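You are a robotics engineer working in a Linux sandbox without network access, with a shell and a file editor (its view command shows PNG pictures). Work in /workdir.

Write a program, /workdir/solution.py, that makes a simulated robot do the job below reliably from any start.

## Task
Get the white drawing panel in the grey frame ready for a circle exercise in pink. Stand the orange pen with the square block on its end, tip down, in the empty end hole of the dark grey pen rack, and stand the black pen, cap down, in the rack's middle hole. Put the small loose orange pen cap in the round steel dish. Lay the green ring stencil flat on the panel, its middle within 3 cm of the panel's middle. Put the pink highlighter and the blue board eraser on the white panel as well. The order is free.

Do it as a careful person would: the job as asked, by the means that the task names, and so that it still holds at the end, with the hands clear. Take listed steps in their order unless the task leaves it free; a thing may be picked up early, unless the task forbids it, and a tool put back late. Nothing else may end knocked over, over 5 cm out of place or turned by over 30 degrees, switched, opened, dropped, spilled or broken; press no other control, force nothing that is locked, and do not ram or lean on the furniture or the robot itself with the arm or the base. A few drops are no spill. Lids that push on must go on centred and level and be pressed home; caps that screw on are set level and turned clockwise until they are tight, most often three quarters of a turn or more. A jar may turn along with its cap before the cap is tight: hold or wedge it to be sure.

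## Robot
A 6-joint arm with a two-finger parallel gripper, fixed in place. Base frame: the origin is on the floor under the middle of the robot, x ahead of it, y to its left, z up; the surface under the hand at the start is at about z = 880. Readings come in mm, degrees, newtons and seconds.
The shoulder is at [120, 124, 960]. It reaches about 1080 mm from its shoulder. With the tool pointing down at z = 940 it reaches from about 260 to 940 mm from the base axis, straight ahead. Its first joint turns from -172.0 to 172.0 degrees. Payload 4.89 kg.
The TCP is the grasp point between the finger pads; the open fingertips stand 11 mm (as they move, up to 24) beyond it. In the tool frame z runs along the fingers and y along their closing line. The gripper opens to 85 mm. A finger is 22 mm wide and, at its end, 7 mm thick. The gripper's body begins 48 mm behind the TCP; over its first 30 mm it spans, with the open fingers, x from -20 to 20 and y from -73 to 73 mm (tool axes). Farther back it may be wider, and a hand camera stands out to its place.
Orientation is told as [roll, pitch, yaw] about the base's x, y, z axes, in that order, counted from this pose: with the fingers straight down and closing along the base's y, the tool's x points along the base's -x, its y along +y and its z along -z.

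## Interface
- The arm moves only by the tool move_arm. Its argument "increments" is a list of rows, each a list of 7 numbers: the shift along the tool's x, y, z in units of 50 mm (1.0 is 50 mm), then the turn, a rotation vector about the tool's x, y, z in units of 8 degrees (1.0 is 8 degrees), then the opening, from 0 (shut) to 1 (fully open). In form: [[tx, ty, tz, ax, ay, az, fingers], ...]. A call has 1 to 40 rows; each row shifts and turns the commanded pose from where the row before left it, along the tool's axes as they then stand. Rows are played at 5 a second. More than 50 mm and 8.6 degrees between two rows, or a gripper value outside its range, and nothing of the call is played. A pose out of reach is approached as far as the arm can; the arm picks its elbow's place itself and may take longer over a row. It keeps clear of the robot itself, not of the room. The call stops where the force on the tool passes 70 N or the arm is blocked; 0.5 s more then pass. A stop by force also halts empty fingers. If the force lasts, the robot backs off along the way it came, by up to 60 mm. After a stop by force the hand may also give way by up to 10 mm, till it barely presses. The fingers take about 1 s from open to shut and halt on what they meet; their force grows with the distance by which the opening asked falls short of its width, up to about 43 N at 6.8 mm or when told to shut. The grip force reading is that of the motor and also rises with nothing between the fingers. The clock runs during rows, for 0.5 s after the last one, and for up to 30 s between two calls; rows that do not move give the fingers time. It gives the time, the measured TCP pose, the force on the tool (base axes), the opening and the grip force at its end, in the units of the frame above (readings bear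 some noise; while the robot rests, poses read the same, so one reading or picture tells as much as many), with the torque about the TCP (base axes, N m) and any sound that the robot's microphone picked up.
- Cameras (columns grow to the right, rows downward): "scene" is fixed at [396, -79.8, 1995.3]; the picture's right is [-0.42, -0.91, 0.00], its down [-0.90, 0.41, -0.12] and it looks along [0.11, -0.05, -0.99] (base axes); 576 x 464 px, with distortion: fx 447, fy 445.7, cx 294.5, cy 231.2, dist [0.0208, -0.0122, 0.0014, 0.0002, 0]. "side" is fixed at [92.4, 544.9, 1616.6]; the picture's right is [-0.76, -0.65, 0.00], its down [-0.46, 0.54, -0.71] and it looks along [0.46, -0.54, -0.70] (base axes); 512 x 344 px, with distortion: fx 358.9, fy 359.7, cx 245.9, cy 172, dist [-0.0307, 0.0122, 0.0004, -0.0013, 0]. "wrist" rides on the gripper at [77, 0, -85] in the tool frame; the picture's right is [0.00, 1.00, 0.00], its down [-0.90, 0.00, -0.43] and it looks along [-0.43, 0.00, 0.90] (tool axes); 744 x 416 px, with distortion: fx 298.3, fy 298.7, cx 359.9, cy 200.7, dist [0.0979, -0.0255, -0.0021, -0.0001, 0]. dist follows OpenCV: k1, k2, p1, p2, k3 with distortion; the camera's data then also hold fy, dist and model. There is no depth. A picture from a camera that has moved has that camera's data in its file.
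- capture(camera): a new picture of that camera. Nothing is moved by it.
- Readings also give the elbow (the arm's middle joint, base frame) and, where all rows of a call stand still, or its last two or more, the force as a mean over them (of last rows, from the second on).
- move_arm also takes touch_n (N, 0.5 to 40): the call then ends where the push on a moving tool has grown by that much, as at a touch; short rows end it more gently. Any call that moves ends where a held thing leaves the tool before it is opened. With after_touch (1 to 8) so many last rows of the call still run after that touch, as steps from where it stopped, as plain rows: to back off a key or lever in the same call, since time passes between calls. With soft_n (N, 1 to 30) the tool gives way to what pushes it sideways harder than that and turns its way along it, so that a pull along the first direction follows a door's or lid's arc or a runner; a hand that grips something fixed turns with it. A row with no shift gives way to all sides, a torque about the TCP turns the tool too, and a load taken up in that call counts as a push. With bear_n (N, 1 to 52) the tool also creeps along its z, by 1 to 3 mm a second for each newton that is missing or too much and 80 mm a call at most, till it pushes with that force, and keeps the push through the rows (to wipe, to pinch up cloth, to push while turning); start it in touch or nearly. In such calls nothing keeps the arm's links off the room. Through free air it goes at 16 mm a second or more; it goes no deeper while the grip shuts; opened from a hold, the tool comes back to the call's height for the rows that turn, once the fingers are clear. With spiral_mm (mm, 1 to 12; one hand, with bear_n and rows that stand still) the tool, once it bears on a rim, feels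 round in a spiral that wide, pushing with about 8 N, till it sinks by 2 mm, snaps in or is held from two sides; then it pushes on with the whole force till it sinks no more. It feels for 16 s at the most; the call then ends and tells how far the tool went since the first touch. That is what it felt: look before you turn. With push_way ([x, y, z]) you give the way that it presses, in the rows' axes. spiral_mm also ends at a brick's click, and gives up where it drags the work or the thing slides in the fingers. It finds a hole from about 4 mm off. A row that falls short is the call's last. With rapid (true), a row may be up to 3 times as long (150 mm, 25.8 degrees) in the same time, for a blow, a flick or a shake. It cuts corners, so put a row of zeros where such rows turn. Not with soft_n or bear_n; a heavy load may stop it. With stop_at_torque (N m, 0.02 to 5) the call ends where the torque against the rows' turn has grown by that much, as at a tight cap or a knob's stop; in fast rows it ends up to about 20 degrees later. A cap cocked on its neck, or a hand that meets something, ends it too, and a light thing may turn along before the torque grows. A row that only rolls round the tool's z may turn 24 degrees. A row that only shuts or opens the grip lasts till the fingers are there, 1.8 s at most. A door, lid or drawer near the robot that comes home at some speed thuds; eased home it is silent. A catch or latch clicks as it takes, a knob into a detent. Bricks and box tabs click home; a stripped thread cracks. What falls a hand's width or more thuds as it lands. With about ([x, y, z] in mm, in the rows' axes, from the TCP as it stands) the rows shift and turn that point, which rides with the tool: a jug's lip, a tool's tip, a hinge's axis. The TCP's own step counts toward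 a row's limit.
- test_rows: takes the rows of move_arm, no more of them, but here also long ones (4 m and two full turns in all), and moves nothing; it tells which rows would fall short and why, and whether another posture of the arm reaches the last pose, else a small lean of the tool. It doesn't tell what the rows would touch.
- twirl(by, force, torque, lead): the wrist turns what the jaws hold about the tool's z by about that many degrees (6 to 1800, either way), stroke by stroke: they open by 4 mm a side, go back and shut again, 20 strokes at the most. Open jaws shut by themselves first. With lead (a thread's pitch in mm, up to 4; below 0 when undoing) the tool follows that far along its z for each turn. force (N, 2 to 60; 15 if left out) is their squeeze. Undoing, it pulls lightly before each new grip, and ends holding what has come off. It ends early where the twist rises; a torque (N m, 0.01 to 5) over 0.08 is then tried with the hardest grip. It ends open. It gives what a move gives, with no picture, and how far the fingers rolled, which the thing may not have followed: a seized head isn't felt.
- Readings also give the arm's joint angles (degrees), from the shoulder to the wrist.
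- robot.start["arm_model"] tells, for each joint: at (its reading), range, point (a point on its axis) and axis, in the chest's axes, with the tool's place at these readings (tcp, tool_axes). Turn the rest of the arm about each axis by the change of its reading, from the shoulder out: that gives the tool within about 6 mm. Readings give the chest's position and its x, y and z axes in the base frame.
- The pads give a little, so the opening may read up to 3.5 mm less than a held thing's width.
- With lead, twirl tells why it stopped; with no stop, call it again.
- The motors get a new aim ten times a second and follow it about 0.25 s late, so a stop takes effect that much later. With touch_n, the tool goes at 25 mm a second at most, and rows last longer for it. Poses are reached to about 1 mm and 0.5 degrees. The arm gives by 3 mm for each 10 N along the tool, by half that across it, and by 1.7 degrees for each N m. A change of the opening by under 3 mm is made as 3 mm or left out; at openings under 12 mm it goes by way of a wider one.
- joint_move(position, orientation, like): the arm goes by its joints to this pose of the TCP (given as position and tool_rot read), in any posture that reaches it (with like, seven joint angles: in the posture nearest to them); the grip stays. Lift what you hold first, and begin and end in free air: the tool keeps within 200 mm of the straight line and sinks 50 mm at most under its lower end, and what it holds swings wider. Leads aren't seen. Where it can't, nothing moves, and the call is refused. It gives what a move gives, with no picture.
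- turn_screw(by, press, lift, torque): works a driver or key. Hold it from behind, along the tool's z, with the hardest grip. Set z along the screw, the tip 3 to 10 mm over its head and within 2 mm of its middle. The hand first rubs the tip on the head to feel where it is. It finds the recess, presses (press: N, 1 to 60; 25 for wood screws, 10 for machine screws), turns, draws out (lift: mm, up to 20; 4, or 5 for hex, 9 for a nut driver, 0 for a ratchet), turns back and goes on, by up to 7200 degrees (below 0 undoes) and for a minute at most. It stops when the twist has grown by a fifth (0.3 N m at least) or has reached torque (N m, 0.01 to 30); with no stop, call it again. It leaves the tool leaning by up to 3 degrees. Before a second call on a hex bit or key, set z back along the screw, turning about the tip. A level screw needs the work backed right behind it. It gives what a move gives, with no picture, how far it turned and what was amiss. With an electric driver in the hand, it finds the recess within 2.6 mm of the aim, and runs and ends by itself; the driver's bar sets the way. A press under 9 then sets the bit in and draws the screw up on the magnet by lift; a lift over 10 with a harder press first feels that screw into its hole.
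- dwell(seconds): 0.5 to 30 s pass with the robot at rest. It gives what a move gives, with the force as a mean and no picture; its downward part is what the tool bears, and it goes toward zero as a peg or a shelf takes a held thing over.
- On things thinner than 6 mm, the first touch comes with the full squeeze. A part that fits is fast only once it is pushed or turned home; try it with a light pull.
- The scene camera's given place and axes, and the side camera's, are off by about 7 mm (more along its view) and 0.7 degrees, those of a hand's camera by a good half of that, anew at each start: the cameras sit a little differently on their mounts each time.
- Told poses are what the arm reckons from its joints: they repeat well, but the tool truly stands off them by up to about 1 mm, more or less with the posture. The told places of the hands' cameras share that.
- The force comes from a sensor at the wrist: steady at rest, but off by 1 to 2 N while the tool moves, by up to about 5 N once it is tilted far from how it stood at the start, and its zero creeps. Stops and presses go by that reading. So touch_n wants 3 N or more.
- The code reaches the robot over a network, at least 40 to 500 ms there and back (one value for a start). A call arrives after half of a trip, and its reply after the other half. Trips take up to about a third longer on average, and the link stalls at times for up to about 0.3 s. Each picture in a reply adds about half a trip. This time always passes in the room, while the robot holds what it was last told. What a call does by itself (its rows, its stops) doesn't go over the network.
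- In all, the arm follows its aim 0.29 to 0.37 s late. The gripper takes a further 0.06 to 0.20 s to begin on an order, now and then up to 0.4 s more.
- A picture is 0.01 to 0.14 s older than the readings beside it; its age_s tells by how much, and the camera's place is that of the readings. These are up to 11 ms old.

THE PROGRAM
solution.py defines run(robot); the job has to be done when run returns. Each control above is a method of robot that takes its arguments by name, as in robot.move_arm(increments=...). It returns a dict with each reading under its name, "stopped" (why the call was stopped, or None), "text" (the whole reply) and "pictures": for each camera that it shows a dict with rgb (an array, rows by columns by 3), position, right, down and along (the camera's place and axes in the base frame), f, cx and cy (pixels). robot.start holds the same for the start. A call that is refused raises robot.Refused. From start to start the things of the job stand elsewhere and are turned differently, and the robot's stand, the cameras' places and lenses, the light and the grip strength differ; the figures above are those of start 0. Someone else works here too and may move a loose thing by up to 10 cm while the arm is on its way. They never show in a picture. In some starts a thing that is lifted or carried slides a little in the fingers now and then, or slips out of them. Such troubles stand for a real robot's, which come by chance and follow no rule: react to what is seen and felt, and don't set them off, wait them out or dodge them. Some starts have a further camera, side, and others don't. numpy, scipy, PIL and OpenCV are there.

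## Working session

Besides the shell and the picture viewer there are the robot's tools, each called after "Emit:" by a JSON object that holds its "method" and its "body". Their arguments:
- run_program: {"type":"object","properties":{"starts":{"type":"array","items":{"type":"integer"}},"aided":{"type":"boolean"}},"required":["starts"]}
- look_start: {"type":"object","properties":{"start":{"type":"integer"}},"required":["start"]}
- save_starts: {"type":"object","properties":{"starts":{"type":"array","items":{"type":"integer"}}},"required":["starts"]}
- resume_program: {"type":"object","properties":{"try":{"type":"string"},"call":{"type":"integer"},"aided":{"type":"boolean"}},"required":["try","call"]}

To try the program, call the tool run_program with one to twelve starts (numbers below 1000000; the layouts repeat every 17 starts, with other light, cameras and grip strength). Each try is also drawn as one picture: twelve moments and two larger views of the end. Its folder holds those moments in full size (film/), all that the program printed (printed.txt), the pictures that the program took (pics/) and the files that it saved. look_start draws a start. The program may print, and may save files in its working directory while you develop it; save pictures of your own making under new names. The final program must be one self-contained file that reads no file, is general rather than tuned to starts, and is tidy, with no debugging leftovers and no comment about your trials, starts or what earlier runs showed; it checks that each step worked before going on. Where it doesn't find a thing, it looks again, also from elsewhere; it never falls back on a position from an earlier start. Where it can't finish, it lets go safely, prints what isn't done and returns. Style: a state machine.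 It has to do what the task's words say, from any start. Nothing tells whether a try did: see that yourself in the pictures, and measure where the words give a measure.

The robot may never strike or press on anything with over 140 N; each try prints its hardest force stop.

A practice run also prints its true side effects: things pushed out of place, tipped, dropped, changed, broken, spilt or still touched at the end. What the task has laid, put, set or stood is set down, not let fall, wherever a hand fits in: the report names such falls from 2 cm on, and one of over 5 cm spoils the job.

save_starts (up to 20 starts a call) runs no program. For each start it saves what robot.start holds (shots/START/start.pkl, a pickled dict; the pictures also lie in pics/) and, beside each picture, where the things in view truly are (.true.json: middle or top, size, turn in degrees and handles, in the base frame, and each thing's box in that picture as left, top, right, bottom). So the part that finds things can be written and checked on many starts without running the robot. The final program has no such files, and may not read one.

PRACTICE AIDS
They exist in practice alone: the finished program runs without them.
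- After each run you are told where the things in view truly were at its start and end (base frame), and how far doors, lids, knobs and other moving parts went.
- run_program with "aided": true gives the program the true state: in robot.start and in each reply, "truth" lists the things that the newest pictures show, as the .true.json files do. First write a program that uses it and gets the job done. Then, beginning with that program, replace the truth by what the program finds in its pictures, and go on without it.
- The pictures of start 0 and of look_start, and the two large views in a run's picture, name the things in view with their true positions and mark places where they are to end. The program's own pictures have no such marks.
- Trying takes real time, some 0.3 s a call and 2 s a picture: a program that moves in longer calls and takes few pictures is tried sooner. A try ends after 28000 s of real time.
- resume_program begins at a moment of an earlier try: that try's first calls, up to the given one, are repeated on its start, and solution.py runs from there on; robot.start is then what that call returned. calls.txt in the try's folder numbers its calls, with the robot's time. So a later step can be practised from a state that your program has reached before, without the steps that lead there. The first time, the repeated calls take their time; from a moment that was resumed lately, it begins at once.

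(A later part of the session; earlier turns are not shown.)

```bash
cd /workdir; cat src/g_job.py
```

```text
# --------------------------------------------------------------------------
# The job
# --------------------------------------------------------------------------

TASKS = {
    "cap": "put the orange pen cap in the dish",
    "black pen": "stand the black pen in the rack's middle hole",
    "orange pen": "stand the orange pen in the rack's end hole",
    "eraser": "put the eraser on the panel",
    "highlighter": "put the highlighter on the panel",
    "ring": "lay the ring stencil in the middle of the panel",
}
MOST_TRIES, MOST_SETBACKS_IN_A_ROW = 16, 5
USUAL_LOOK, STEEP_LOOK, WIDE_LOOK = (320.0, 25.0, 0.0), (280.0, -5.0, 0.0), (460.0, 35.0, 0.0)
PARKING_RADIUS, PARKING_HEIGHT, DUCKED_HEIGHT, PARKING_YAWS = 480.0, 230.0, 145.0, (80.0, -65.0)


class State(Enum):
    SURVEY = auto()
    CALIBRATE = auto()
    CHOOSE = auto()
    FIND = auto()
    APPROACH = auto()
    REACH = auto()
    GRASP = auto()
    DRAG = auto()
    CARRY = auto()
    INSERT = auto()
    SET_DOWN = auto()
    RELEASE = auto()
    RECOVER = auto()
    FINISH = auto()
    GIVE_UP = auto()
    DONE = auto()


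class Job:
    """Each state has a method of its name, which gives the next state or raises a Setback."""

    def __init__(self, robot):
        self.arm, self.bench = Arm(robot), Bench()
        self.scene = View(robot.start["pictures"]["scene"])
        self.planner = Planner(self.bench, self.arm.tool.inverse() @ View(robot.start["pictures"]["wrist"]).told)
        self.ready = False
        self.name = "bench"
        self.waiting, self.done, self.tries = list(TASKS), set(), Counter()
        self.handled, self.reached_at, self.setbacks = False, [], 0
        self.brought_to_rack = set()
        self.grip = self.delivery = self.held = None

    def run(self):
        state = State.SURVEY
        while state is not State.DONE:
            try:
                state = getattr(self, state.name.lower())()
            except (Setback, self.arm.robot.Refused) as setback:
                print(f"{self.name}, {state.name.lower()}: {setback}")
                state = self.state_after(setback, state)
        for name, task in TASKS.items():
            print("done:" if name in self.done else "NOT done:", task)

    def state_after(self, setback, state):
        self.setbacks += 1
        if state in (State.FINISH, State.GIVE_UP):
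            return State.DONE
        if self.setbacks >= MOST_SETBACKS_IN_A_ROW:
            return State.GIVE_UP
        return State.CHOOSE if self.ready and isinstance(setback, Impasse) else State.RECOVER

    # ---- States

    def survey(self):
        """Gets a first idea of the bench from the scene camera."""
        for yaw in PARKING_YAWS:
            self.swing_to(yaw)
            view = self.arm.look("scene")
            for name in MODELS:
                found = self.bench.search(view, name, self.scene_middle(), 850.0)
                if found and name not in self.bench.seen:
                    self.bench.note(name, found[0])
            if "panel" in self.bench.seen and "rack" in self.bench.seen:
                return State.CALIBRATE
        raise Setback("the panel and the rack are not both in sight")

    def calibrate(self):
        """Finds how the wrist camera sits, then the exact places of panel and rack."""
        middle = (self.bench.pose("panel").at + self.bench.pose("rack").at) / 2
        views = [self.look_at(middle, *wish) for wish in
                 [(330, 25, 70), (330, 7, 0), (330, 25, -70), (330, 60, 0), (470, 25, 0)]]
        calibration = calibrate_mount([view for view in views if view], middle)
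        if calibration is None:
            raise Setback("too few marks were seen on the bench")
        self.arm.mount_error = self.arm.mount_error @ calibration[0]
        self.bench.height = calibration[1]
        self.locate("panel")
        self.bench.orient_rack(self.locate("rack"))
        self.ready = True
        return State.CHOOSE

    def choose(self):
        """Goes through the tasks until a whole round finds nothing to do."""
        if not self.waiting and self.handled:
            self.waiting, self.handled = list(TASKS), False
        self.waiting = [name for name in self.waiting if self.tries[name] < MOST_TRIES]
        if not self.waiting:
            return State.FINISH
        self.name, self.reached_at = self.waiting.pop(0), []
        return State.FIND

    def find(self):
        """Finds the thing and sees whether it is where it belongs."""
        self.done.discard(self.name)
        self.tries[self.name] += 1
        self.setbacks = 0
        if not self.stands_in_rack():
            self.locate(self.name)
        if self.bench.in_place(self.name):
            self.done.add(self.name)
            return State.CHOOSE
        return State.APPROACH if self.tries[self.name] < MOST_TRIES else State.CHOOSE

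    def approach(self):
        """Hovers over the thing.  If it is not seen from there, it is looked for once more."""
        if self.name == "cap" or self.name in HOLE_OF:
            self.locate("dish" if self.name == "cap" else "rack")
        misses = sum(length(place - self.bench.pose(self.name).at) < 30 for place in self.reached_at)
        doubted = False
        for looks in range(5):
            plan = self.planner.transfer(self.name, self.arm.tool, stubborn=misses % 4 == 3)
            if not plan:
                raise Impasse("there is no clear way to move it")
            self.grip, self.delivery = plan
            hover, tool = self.grip.hover, self.arm.tool
            if looks and length(hover.at - tool.at) < 20 and angle_between(hover, tool) < 10:
                return State.REACH
            self.travel(hover)
            if not self.bench.notice(self.arm.look(), self.name, self.bench.pose(self.name).at, 130.0) and not doubted:
                doubted = True
                self.locate(self.name)
        raise Setback("it keeps moving")

    def reach(self):
        """Lowers the fingers round the thing or into the ring, to a touch of the bench if the thing is low."""
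        arm, grip = self.arm, self.grip
        self.handled = True
        self.reached_at.append(self.bench.pose(self.name).at)
        arm.set_opening(grip.handling.opening)
        arm.go(grip.tool.shifted(DESCENT * Z))
        spare = grip.tool(fingertips(arm.opening))[:, 2].min() - grip.floor
        touched = arm.lower(DESCENT + (spare + 6.0 if grip.gap < 3.0 else 0.0))
        if touched and arm.tool.at[2] > grip.tool.at[2] - spare + 4.0:
            raise Setback("the fingers met something on their way down")
        if grip.handling is DRAGGING:
            if not touched:
                raise Setback("the fingers did not reach the bench")
            return State.DRAG
        if grip.handling.press:
            arm.press(grip.handling.press)
        elif touched and spare > 1.0:
            arm.go(arm.tool.shifted(spare * Z))
        return State.GRASP

    def grasp(self):
        self.arm.set_opening(self.grip.handling.squeeze)
        self.held = self.grip.held
        self.check_hold()
        return State.CARRY

    def drag(self):
        """Slides the ring along, with the fingertips bearing lightly on the bench inside it."""
        at, axes = self.delivery.way
        self.bench.seen[self.name].pose = self.delivery.goal
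        self.arm.follow(at - at[0] + self.arm.tool.at, axes, bear_n=3.0)
        self.let_go()
        return State.FIND

    def carry(self):
        self.arm.follow(*self.delivery.way)
        self.check_hold()
        if self.name == "cap":
            self.follow_dish()
        return State.INSERT if is_upright(self.delivery.goal) else State.SET_DOWN

    def insert(self):
        """Sees how the pen sits in the fingers and where the hole is, then feels the pen in.

        A touch on the rack's top tells how far along the camera's ray the tip truly is.
        """
        arm, model, hole = self.arm, HELD[self.name], self.bench.hole(HOLE_OF[self.name])
        self.brought_to_rack.add(self.name)
        ahead, felt = np.cross(arm.tool.axes[:, 1], Z), np.zeros(3)
        for nudge in (0, 0, 2.5, -2.5, 0, 5, -5):
            self.hold_over(hole, HIGH_OVER_HOLE)
            self.held = fit_held(arm.look(at_fingers=True), model, arm.tool, self.grip.held).shifted(felt)
            self.hold_over(hole, LOW_OVER_HOLE)
            hole = fit_hole(arm.look(), hole)
            self.hold_over(hole + nudge * ahead, LOW_OVER_HOLE)
            touched = arm.lower(LOW_OVER_HOLE + HOLE_DEPTH + 8)
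            self.check_hold()
            tip = (arm.tool @ self.held)(-model.half[0] * X)
            depth, ray = hole[2] - tip[2], tip - arm.tool(self.planner.mount.at)
            if depth > HOLE_DEPTH - (15 if touched else 0):
                return State.RELEASE
            if abs(depth) < 10:
                felt += depth / ray[2] * ray @ arm.tool.axes
            arm.go(arm.tool.shifted((max(depth, 0) + LOW_OVER_HOLE) * Z))
        raise Setback("the pen does not go into its hole")

    def set_down(self):
        """Lowers the thing to a touch; one that has sagged in the fingers is pressed level."""
        def height_left():
            return self.arm.tool.at[2] - (self.delivery.goal @ self.held.inverse()).at[2]

        self.arm.lower(height_left() + 8.0)
        if height_left() > 8.0:
            self.arm.lower(height_left(), force=11.0)
        if height_left() > 20.0:
            self.arm.go(self.arm.tool.shifted(15 * Z))
            raise Setback("something is in its place")
        return State.RELEASE

    def release(self):
        self.bench.seen[self.name].pose = self.arm.tool @ self.held
        self.let_go()
        return State.FIND

    def recover(self):
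        """Lays down what is still held, and brings the hand into free air."""
        if self.held is not None:
            self.arm.play([np.zeros(6)] * 2)
            sighting = self.bench.seen[self.name]
            sighting.pose = self.arm.tool @ self.held
            holding = self.holding()
            if holding and self.setbacks < 3:
                if is_upright(sighting.pose):
                    self.hold_over(sighting.pose.at_height(self.bench.height + RACK_TOP).at, HIGH_OVER_HOLE)
                places = self.planner.resting_places(self.name, sighting.model, sighting.pose.at)
                self.delivery = self.planner.delivery(self.name, sighting.model, self.arm.tool, self.held, places)
                if self.delivery:
                    return State.CARRY
            if holding:
                self.arm.lower(120.0)
            sighting.pose = self.bench.resting(sighting.model, *sighting.pose.at[:2], sighting.pose.yaw)
            self.let_go()
        elif self.arm.tool.at[2] < self.bench.height + 100:
            self.let_go()
        if not self.ready:
            return State.SURVEY
        return State.FIND if self.tries[self.name] < MOST_TRIES else State.CHOOSE

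    def finish(self):
        """Brings the hand clear of everything."""
        self.swing_to(0.0)
        return State.DONE

    def give_up(self):
        """Lets go, having lowered what may still be held."""
        if self.held is not None:
            self.arm.lower(120.0)
        self.let_go()
        return State.DONE

    # ---- Looking

    def scene_middle(self):
        camera = self.scene.camera
        return camera((0, 0, (self.bench.height - camera.at[2]) / camera.axes[2, 2]))

    def look_at(self, point, *wish):
        """A wrist view of a point, or None if the arm cannot get to one."""
        for pose in itertools.islice(self.planner.viewpoints(point, *wish), 4):
            way = self.planner.travel(self.arm.tool, pose)
            if way:
                self.arm.follow(*way)
                return self.arm.look()
        return None

    def places_to_search(self, name):
        """Where it was last, where the scene camera sees its like, then all over the bench."""
        if name in self.bench.seen:
            last = self.bench.pose(name).at_height(self.bench.height).at
            yield from ((last, *wish) for wish in (USUAL_LOOK, STEEP_LOOK, (380.0, 45.0, 60.0)))
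        self.swing_to(PARKING_YAWS[0])
        for sighting in self.bench.search(self.arm.look("scene"), name, self.scene_middle(), 850.0)[:2]:
            yield from ((sighting.pose.at, *wish) for wish in (USUAL_LOOK, STEEP_LOOK))
        panel = self.bench.pose("panel")
        for x, y in [(-300, 200), (-300, -150), (-300, -550), (20, -500), (20, -100)]:
            yield panel((x, y, 0)), *WIDE_LOOK
        for x, y in itertools.product((-170, -350), (-200, -430)):
            yield panel((x, y, 0)), *STEEP_LOOK

    def locate(self, name):
        """Finds a thing in the middle of a close view, and gives that view."""
        for point, distance, lean, swing in self.places_to_search(name):
            for _ in range(3):
                view = self.look_at(point, distance, lean, swing)
                if not view or not self.bench.notice(view, name, point, 0.7 * distance):
                    break
                if distance < 400 and length((self.bench.pose(name).at - point)[:2]) < 70:
                    self.bench.refresh(view, name)
                    return view
                point, distance = self.bench.pose(name).at, min(distance, 380.0)
        if name in TASKS:
            self.bench.seen.pop(name, None)
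        raise Impasse(f"the {name} is not to be seen")

    def stands_in_rack(self):
        """Looks into the rack for a pen that has been brought there."""
        if self.name not in self.brought_to_rack:
            return False
        hole, model = self.bench.hole(HOLE_OF[self.name]), MODELS[self.name][0]
        for wish in (USUAL_LOOK, (280.0, 50.0, -20.0), (280.0, 50.0, 20.0)):
            view = self.look_at(hole + 30 * Z, *wish)
            standing = view and fit_standing(view, model, hole)
            if standing:
                self.bench.note(self.name, Sighting(model, standing))
                return True
        return False

    def follow_dish(self):
        """Makes sure that the dish is still under the cap."""
        before = self.bench.pose("dish").at
        if length((self.delivery.goal.at - before)[:2]) > 10:
            return
        if not self.bench.notice(self.arm.look(), "dish", before, 130.0):
            raise Setback("the dish is not where it was")
        if length(self.bench.pose("dish").at - before) > 15:
            raise Setback("the dish has been moved")

    # ---- Moving and holding

    def travel(self, goal):
        way = self.planner.travel(self.arm.tool, goal)
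        if not way:
            raise Setback("there is no clear way there")
        self.arm.follow(*way)

    def swing_to(self, yaw):
        """Draws the arm in and swings it round over the bench; on the right it ducks under the mast's head."""
        def parked(angle, radius=PARKING_RADIUS):
            height = np.interp(angle, (-75, -50), (DUCKED_HEIGHT, PARKING_HEIGHT))
            return Pose(SHOULDER + turn(Z, angle) @ (radius, 0, height), leaning(angle))

        if "panel" in self.bench.seen:
            self.travel(parked(np.clip(outward(self.arm.tool.at), -60.0, 20.0)))
        here = self.arm.tool.at - SHOULDER
        first, last = (bearing(here) + 4, length(here[:2]), 0.0), (yaw, PARKING_RADIUS, 1.0)
        arc = [(*parked(angle, radius).at, share, share)
               for angle, radius, share in np.linspace(first, last, 2 + int(abs(yaw - first[0]) / 30))]
        self.arm.follow(*Move(self.arm.tool, parked(yaw)).way([(*self.arm.tool.at, 0, 0), *arc]))

    def holding(self):
        opening, width = self.arm.opening, self.bench.seen[self.name].model.width
        return abs(opening - width) < 4.5 and opening > self.grip.handling.squeeze + 2.0

    def check_hold(self):
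        if not self.holding():
            raise Setback("it is not in the fingers")

    def hold_over(self, point, height):
        """Holds the pen upright with its tip over a point."""
        pen = self.arm.tool @ self.held
        hinge = np.degrees(np.cross(pen.axes[:, 0], Z))
        axes = pen.axes if length(hinge) < 1.2 else turn(hinge, 1.0) @ pen.axes
        middle = point + height * Z + self.bench.seen[self.name].model.half[0] * axes[:, 0]
        self.arm.go(Pose(middle, axes) @ self.held.inverse())

    def let_go(self):
        """Opens a little, draws the hand back along the fingers and opens it wide."""
        self.held = None
        self.arm.set_opening(min(max(self.arm.opening + 12.0, 24.0), FULL_OPENING))
        self.arm.go(self.arm.tool @ Pose(-WITHDRAWAL * Z, np.eye(3)))
        self.arm.set_opening(FULL_OPENING)


def run(robot):
    Job(robot).run()
```

```bash
cd /workdir; cat src/a_head.py src/b_models.py src/d_cell.py
```

```text
"""Gets the drawing panel ready for a circle exercise.

The scene camera gives a first idea of where things are.  The wrist camera is
then calibrated on the bench, and each thing is found from close by, by fitting
the outline of its model to the picture.  A state machine (class Job) takes the
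things in turn: find, grasp, carry low, set down by touch, check.

Lengths are in mm, angles in degrees, places in the robot's base frame.
"""

import heapq
import itertools
from collections import Counter
from dataclasses import dataclass, replace
from enum import Enum, auto
from functools import cached_property

import cv2
import numpy as np
from scipy.ndimage import map_coordinates
from scipy.optimize import least_squares, minimize
from scipy.spatial.transform import Rotation


class Setback(Exception):
    """A step did not work out."""


class Impasse(Setback):
    """A task cannot be done as things lie now; it waits until the others have been seen to."""


# --------------------------------------------------------------------------
# Geometry
# --------------------------------------------------------------------------

X, Y, Z = np.eye(3)
TOOL_DOWN = np.diag([-1.0, 1.0, -1.0])


def turn(axis, degrees):
    return cv2.Rodrigues(np.radians(degrees) * np.asarray(axis, float))[0]


def turn_vector(axes):
    return np.degrees(Rotation.from_matrix(axes).as_rotvec())


def wrap(degrees):
    return (degrees + 180.0) % 360.0 - 180.0


def bearing(vector):
    return float(np.degrees(np.arctan2(vector[1], vector[0])))


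def length(vector):
    return float(np.linalg.norm(vector))


def ramp(value, zero, one):
    return np.clip((value - zero) / (one - zero), 0.0, 1.0)


@dataclass
class Pose:
    """A place and three axes (the columns of a matrix)."""

    at: np.ndarray
    axes: np.ndarray

    def __call__(self, points):
        return np.asarray(points, float) @ self.axes.T + self.at

    def __matmul__(self, other):
        return Pose(self(other.at), self.axes @ other.axes)

    def inverse(self):
        return Pose(-self.at @ self.axes, self.axes.T)

    def shifted(self, by):
        return Pose(self.at + by, self.axes)

    def at_height(self, z):
        return self.shifted((z - self.at[2]) * Z)

    @property
    def yaw(self):
        return bearing(self.axes[:, 0])


def box(x, y, z):
    return np.array(list(itertools.product(x, y, z)), float)


def disc(radius, z, x=0.0):
    angle = np.linspace(0, 2 * np.pi, 32, endpoint=False)
    return np.column_stack([x + radius * np.cos(angle), radius * np.sin(angle), np.full(32, z)])


def rod(start, end, radius):
    """A cylinder along x."""
    return np.vstack([disc(radius, x)[::2, [2, 0, 1]] for x in (start, end)])


# --------------------------------------------------------------------------
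# What the things look like
# --------------------------------------------------------------------------

BENCH_HEIGHT = 880.0
PANEL_HALF, PANEL_TOP = np.array([84.0, 134.0]), 5.0
FRAME_HALF, FRAME_TOP = np.array([106.0, 156.0]), 10.0
RACK_HALF, RACK_TOP = np.array([106.0, 31.0]), 68.0
HOLE_PITCH, HOLE_RADIUS, HOLE_DEPTH = 42.0, 8.5, 62.0
PEN_RADIUS, PEN_TOP = 5.6, 152.0
DISH_RADIUS, DISH_TOP, DISH_FLOOR_RADIUS, DISH_FLOOR = 73.0, 42.0, 62.0, 14.0
RING_OUTER, RING_INNER = 36.0, 25.0


@dataclass
class Part:
    """A convex piece of one look, and how much it counts; below 0 it is an opening in another."""

    look: str
    points: np.ndarray
    weight: float = 1.0


@dataclass
class Model:
    """A thing in one way of resting.  Its x runs along its length, a pen's from tip to rear.

    half: its half size.  underside: stretches along x (from, to, depth under the origin);
    none if the origin is on the bench.  period: the turn after which it looks the same
    (0 if round).  ends: how much more the outline counts at the thing's two ends.
    """

    parts: list
    half: tuple
    underside: list
    period: float
    detail: float = 3.0
    least_fit: float = 0.5
    ends: float = 0.0

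    @property
    def width(self):
        return 2 * self.half[1]


def ring_model():
    parts = [Part("green", disc(RING_OUTER, 0.5)), Part("green", disc(RING_INNER, 0.5), -1.0)]
    return Model(parts, (RING_OUTER, RING_OUTER, 1.0), [(-RING_OUTER, RING_OUTER, 1.0)], 0.0)


def dish_model():
    parts = [Part("edge", disc(DISH_RADIUS, DISH_TOP)), Part("edge", disc(DISH_FLOOR_RADIUS, DISH_FLOOR), -1.0)]
    return Model(parts, (DISH_RADIUS, DISH_RADIUS, DISH_TOP), [], 0.0, detail=5.0)


def panel_model():
    x, y = PANEL_HALF
    parts = [Part("white", box((-x, x), (-y, y), (FRAME_TOP - 2.0,)))]
    return Model(parts, (*FRAME_HALF, FRAME_TOP), [], 180.0, detail=9.0)


def rack_model():
    x, y = RACK_HALF
    parts = [Part("dark", box((-x, x), (-y, y), (0.0, RACK_TOP)))]
    return Model(parts, (x, y, RACK_TOP), [], 180.0, detail=5.0, least_fit=0.55)


MODELS = {
    "panel": [panel_model()],
    "rack": [rack_model()],
    "dish": [dish_model()],
    "ring": [ring_model()],
    "eraser": [
        Model([Part("blue", box((-49.5, 49.5), (-20.5, 20.5), (-7.0, 13.0)))],
              (51.0, 22.0, 14.0), [(-50.0, 50.0, 14.0)], 180.0, least_fit=0.4),
        Model([Part("blue", box((-49.5, 49.5), (-10.0, 10.0), (-20.5, 20.5)))],
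              (51.0, 14.0, 22.0), [(-50.0, 50.0, 22.0)], 180.0),
    ],
    "highlighter": [
        Model([Part("pink", rod(-58, 58, 8.5))], (67.0, 8.5, 8.5), [(-60.0, 60.0, 8.5)], 180.0)
    ],
    "cap": [
        Model([Part("vermilion", rod(-13.5, 13.5, PEN_RADIUS)[:, [1, 2, 0]])],
              (PEN_RADIUS, PEN_RADIUS, 13.5), [(-1.0, 1.0, 13.5)], 0.0),
        Model([Part("vermilion", rod(-13.5, 13.5, PEN_RADIUS))],
              (13.5, PEN_RADIUS, PEN_RADIUS), [(-13.0, 13.0, PEN_RADIUS)], 180.0),
    ],
    "black pen": [
        Model([Part("dark", rod(-72.5, -27, PEN_RADIUS), 0.3), Part("dark", rod(-72.5, 41.5, PEN_RADIUS), 0.85),
               Part("beige", rod(49, 67.5, PEN_RADIUS), 2.5)],
              (72.5, PEN_RADIUS, PEN_RADIUS), [(-68.0, 68.0, PEN_RADIUS)], 360.0)
    ],
    "orange pen": [
        Model([Part("orange", rod(-49.5, 39.5, PEN_RADIUS)),
               Part("orange", box((43.5, 68.5), (-12.5, 12.5), (-12.5, 12.5)))],
              (68.5, 12.5, 12.5), [(-49.5, 40.0, PEN_RADIUS), (43.5, 68.5, 12.5)], 360.0)
    ],
}

# The pens as the wrist camera sees them in the fingers.
HELD = {
    "black pen": Model([Part("slim", np.vstack([rod(-71.5, -71.5, 3.0), rod(-67.5, -8, PEN_RADIUS)])),
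                        Part("beige", box((50.0, 68.5), (-PEN_RADIUS, PEN_RADIUS), (4.0,)), 0.7)],
                       (72.5, PEN_RADIUS, PEN_RADIUS), [], 360.0, detail=1.6, ends=8.0),
    "orange pen": Model([Part("orange", np.vstack([rod(-49.0, -49.0, 5.0), box((38.0,), (-5.2, 5.2), (4.0,))])),
                         Part("orange", box((44.0, 68.0), (-12.0, 12.0), (12.5,)), 0.3)],
                        (68.5, 12.5, 12.5), [], 360.0, detail=1.6, ends=8.0),
}
HOLE = Model([Part("black", disc(HOLE_RADIUS, 0.0))], (HOLE_RADIUS, HOLE_RADIUS, 0.0), [], 0.0)


@dataclass
class Sighting:
    model: Model
    pose: Pose
    fit: float = 0.0


def is_upright(pose):
    """Whether a pen stands on its tip."""
    return pose.axes[2, 0] > 0.9


def hull(model):
    """Points on the outside of a thing."""
    x, y, z = model.half
    if not model.period:
        return np.vstack([disc(x, -z)[::2], disc(x, z)[::2]])
    return box(np.linspace(-x, x, 11), (-y, y), (-z, z))


# --------------------------------------------------------------------------
# The bench and what is on it
# --------------------------------------------------------------------------

# The bench and what is bolted to it, from the middle of the drawing frame (x away from
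# the bench's front edge).  Fixtures: x, y, yaw, half length, half width, bottom, top.
WORK_AREA = np.array([(-450.0, 330.0), (-795.0, 445.0)])
FIXTURES = [
    (-79, 222, 45, 62, 24, 0, 285),      # wire stands
    (21, 272, 45, 62, 24, 0, 305),
    (-160, 425, 0, 26, 26, 0, 1200),     # posts
    (-160, -775, 0, 26, 26, 0, 1200),
    (-151, 401, 0, 50, 50, 290, 520),    # guard switch
    (400, 425, 0, 560, 16, 0, 1200),     # side walls
    (400, -775, 0, 560, 16, 0, 1200),
    (400, 270, 0, 150, 45, 0, 260),      # ramp
    (115, -700, 0, 52, 72, 0, 45),       # tray
    (25, -675, 0, 25, 110, 0, 28),       # wand
]


def obstacle(middle, yaw, half, bottom, top, corner=0.0, wall=0.0):
    """An upright prism with round corners; with a wall it is hollow."""
    return [*middle[:2], np.cos(np.radians(yaw)), np.sin(np.radians(yaw)), *half[:2], bottom, top, corner, wall]


def distances(points, obstacles, widen=0.0):
    """From each point to the nearest obstacle, these being widened sideways."""
    x, y, cos, sin, half_x, half_y, bottom, top, corner, wall = np.array(obstacles, float).T
    dx, dy, z = points[..., 0, None] - x, points[..., 1, None] - y, points[..., 2, None]
    u = np.abs(dx * cos + dy * sin) - half_x + corner
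    v = np.abs(dy * cos - dx * sin) - half_y + corner
    flat = np.hypot(np.maximum(u, 0), np.maximum(v, 0)) + np.minimum(np.maximum(u, v), 0) - corner
    flat = np.where(wall > 0, np.abs(flat + wall / 2) - wall / 2, flat) - widen
    steep = np.maximum(bottom - z, z - top)
    apart = np.hypot(np.maximum(flat, 0), np.maximum(steep, 0)) + np.minimum(np.maximum(flat, steep), 0)
    return apart.min(axis=-1)


class Bench:
    """Where things were last seen."""

    def __init__(self):
        self.height = BENCH_HEIGHT
        self.seen = {}

    def pose(self, name):
        return self.seen[name].pose

    def note(self, name, sighting):
        """Keeps the panel's x pointing away from the robot, and the rack's as it was."""
        pose = sighting.pose
        if name == "panel":
            ahead = pose.at * (1, 1, 0)
        elif name == "rack" and name in self.seen:
            ahead = self.pose(name).axes[:, 0]
        else:
            ahead = pose.axes[:, 0]
        if pose.axes[:, 0] @ ahead < 0:
            sighting.pose = Pose(pose.at, turn(Z, 180) @ pose.axes)
        self.seen[name] = sighting

    def covers(self, points, margin=0.0):
        if "panel" not in self.seen:
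            return np.ones(np.shape(points)[:-1], bool)
        local = self.pose("panel").inverse()(points)[..., :2]
        return np.all((local > WORK_AREA[:, 0] + margin) & (local < WORK_AREA[:, 1] - margin), axis=-1)

    def surface(self, points):
        """The height of what a small thing would rest on at these points."""
        heights = np.zeros(np.shape(points)[:-1])
        if "panel" in self.seen:
            local = np.abs(self.pose("panel").inverse()(points)[..., :2])
            heights[np.all(local < FRAME_HALF, axis=-1)] = FRAME_TOP
            heights[np.all(local < PANEL_HALF, axis=-1)] = PANEL_TOP
        if "dish" in self.seen:
            heights[np.linalg.norm((points - self.pose("dish").at)[..., :2], axis=-1) < DISH_FLOOR_RADIUS] = DISH_FLOOR
        return self.height + heights

    def resting(self, model, x, y, yaw):
        """The pose of a thing that rests at this place; over an edge it leans."""
        pose = Pose(np.array([x, y, self.height]), turn(Z, yaw))
        if not model.underside:
            return pose
        if not model.period:
            rim = disc(model.half[0], 0.0)
            heights = self.surface(pose.at + rim)
            if np.ptp(heights) > 0:
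                pose = Pose(pose.at, turn(Z, bearing((heights - heights.mean()) @ rim)))
        along, depth = np.vstack([np.linspace((start, depth), (end, depth), 24)
                                  for start, end, depth in model.underside]).T
        heights = self.surface(pose(np.outer(along, X))) + depth
        back, front = along < 0, along > 0
        slopes = (heights[front] - heights[back, None]) / (along[front] - along[back, None])
        middles = heights[back, None] - slopes * along[back, None]
        lean = np.degrees(np.arctan(slopes.flat[middles.argmax()]))
        return Pose(pose.at, pose.axes @ turn(Y, -lean)).at_height(middles.max())

    def hole(self, index):
        """The mouth of a hole of the rack; 0 is the middle one, 2 the end one that is empty at first."""
        return self.pose("rack")((index * HOLE_PITCH, 0.0, RACK_TOP))

    def obstacles(self, without=()):
        floor = self.height
        found = [obstacle(SHOULDER, 0, (BASE_RADIUS, BASE_RADIUS), 0, SHOULDER[2] + 110, BASE_RADIUS)]
        for name, sighting in self.seen.items():
            pose, half = sighting.pose, sighting.model.half
            if name in without:
                continue
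            if name == "panel":
                found.append(obstacle(pose.at, pose.yaw, FRAME_HALF, floor - 50, floor + FRAME_TOP,
                                      wall=FRAME_HALF[0] - PANEL_HALF[0]))
                found += [obstacle(pose((x, y, 0)), pose.yaw + yaw, size, floor + bottom - 50, floor + top)
                          for x, y, yaw, *size, bottom, top in FIXTURES]
            elif name == "rack":
                found.append(obstacle(pose.at, pose.yaw, RACK_HALF, floor - 50, floor + RACK_TOP))
                radius = PEN_RADIUS + 3
                found += [obstacle(self.hole(index), 0, (radius, radius), floor, floor + PEN_TOP, radius)
                          for index in (-2, -1, 1)]
            elif name == "dish":
                found.append(obstacle(pose.at, 0, (DISH_RADIUS + 3,) * 2, floor - 50, floor + DISH_TOP,
                                      DISH_RADIUS + 3, DISH_RADIUS + 3 - DISH_FLOOR_RADIUS))
            else:
                flat = Pose(pose.at, turn(Z, pose.yaw))
                size = np.abs(flat.inverse()(pose(box(*[(-h, h) for h in half])))).max(axis=0)
                corner = 0.0 if sighting.model.period else min(size[:2])
                found.append(obstacle(pose.at, pose.yaw, size, floor - 50, pose.at[2] + size[2], corner))
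        return found

    def refit(self, view, model, x, y, yaw):
        """Fits a resting thing to a picture, from a place near by."""
        def place(change):
            shift = turn(Z, yaw) @ (change[0], change[1], 0.0)
            return self.resting(model, x + shift[0], y + shift[1], yaw + sum(change[2:]))

        scales = [1.0, 1.0] + [np.degrees(1.5 / max(model.half[:2]))] * bool(model.period)
        return fit_outline(view, model, place, scales)

    def search(self, view, name, middle, radius):
        """All that looks like the thing within this radius, the best first."""
        found = []
        for rank, model in enumerate(MODELS[name]):
            height = self.height + (model.underside[0][2] if model.underside else 0.6 * model.half[2])
            for place in likely_places(view, model, middle, radius, height, self.covers, 3):
                sighting = self.refit(view, model, *place)
                sighting.fit = min(sighting.fit, 1.5 * weakest_part(view, model, sighting.pose)) - 0.04 * rank
                if sighting.fit > model.least_fit:
                    found.append(sighting)
        return sorted(found, key=lambda sighting: -sighting.fit)

    def notice(self, view, name, middle, radius):
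        """Notes the thing if a close view shows it clearly, or fairly well where it was last."""
        for best in self.search(view, name, middle, radius)[:1]:
            unmoved = name in self.seen and length(best.pose.at - self.pose(name).at) < 15
            if unmoved or best.fit > best.model.least_fit + 0.1:
                self.note(name, best)
                return True
        return False

    def refresh(self, view, besides):
        """Notes where the other loose things in a close view now are."""
        for name, sighting in list(self.seen.items()):
            pose, model = sighting.pose, sighting.model
            if name in (besides, "panel") or is_upright(pose) or view.pixel_size(pose.at) > 1.5:
                continue
            fit, in_view = outline_fit(view, model, pose, model.detail)
            if in_view > 0.95 and fit < model.least_fit:
                self.notice(view, name, pose.at, 130.0)

    def orient_rack(self, view):
        """Turns the rack's x toward the end hole that is empty, and so black in its middle."""
        light = [view.sample(view.light, view.project(self.hole(index) + disc(3.0, 0.0))).mean()
                 for index in (-2, 2)]
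        if light[0] < light[1]:
            self.seen["rack"].pose = self.pose("rack") @ Pose(np.zeros(3), turn(Z, 180))

    def in_place(self, name):
        pose, on_panel = self.pose(name), self.pose("panel").inverse()
        if name.endswith("pen"):
            return is_upright(pose)
        if name == "cap":
            return "dish" in self.seen and length((pose.at - self.pose("dish").at)[:2]) < DISH_FLOOR_RADIUS - 4
        if name == "ring":
            return length(on_panel(pose.at)[:2]) < 21.0
        edges = on_panel(pose(hull(self.seen[name].model)))[:, :2]
        return (np.all(np.abs(edges) < PANEL_HALF + 1) and np.all(np.abs(edges.mean(axis=0)) < PANEL_HALF - 16)
                and np.linalg.norm(edges, axis=1).min() > RING_OUTER + 14)
```

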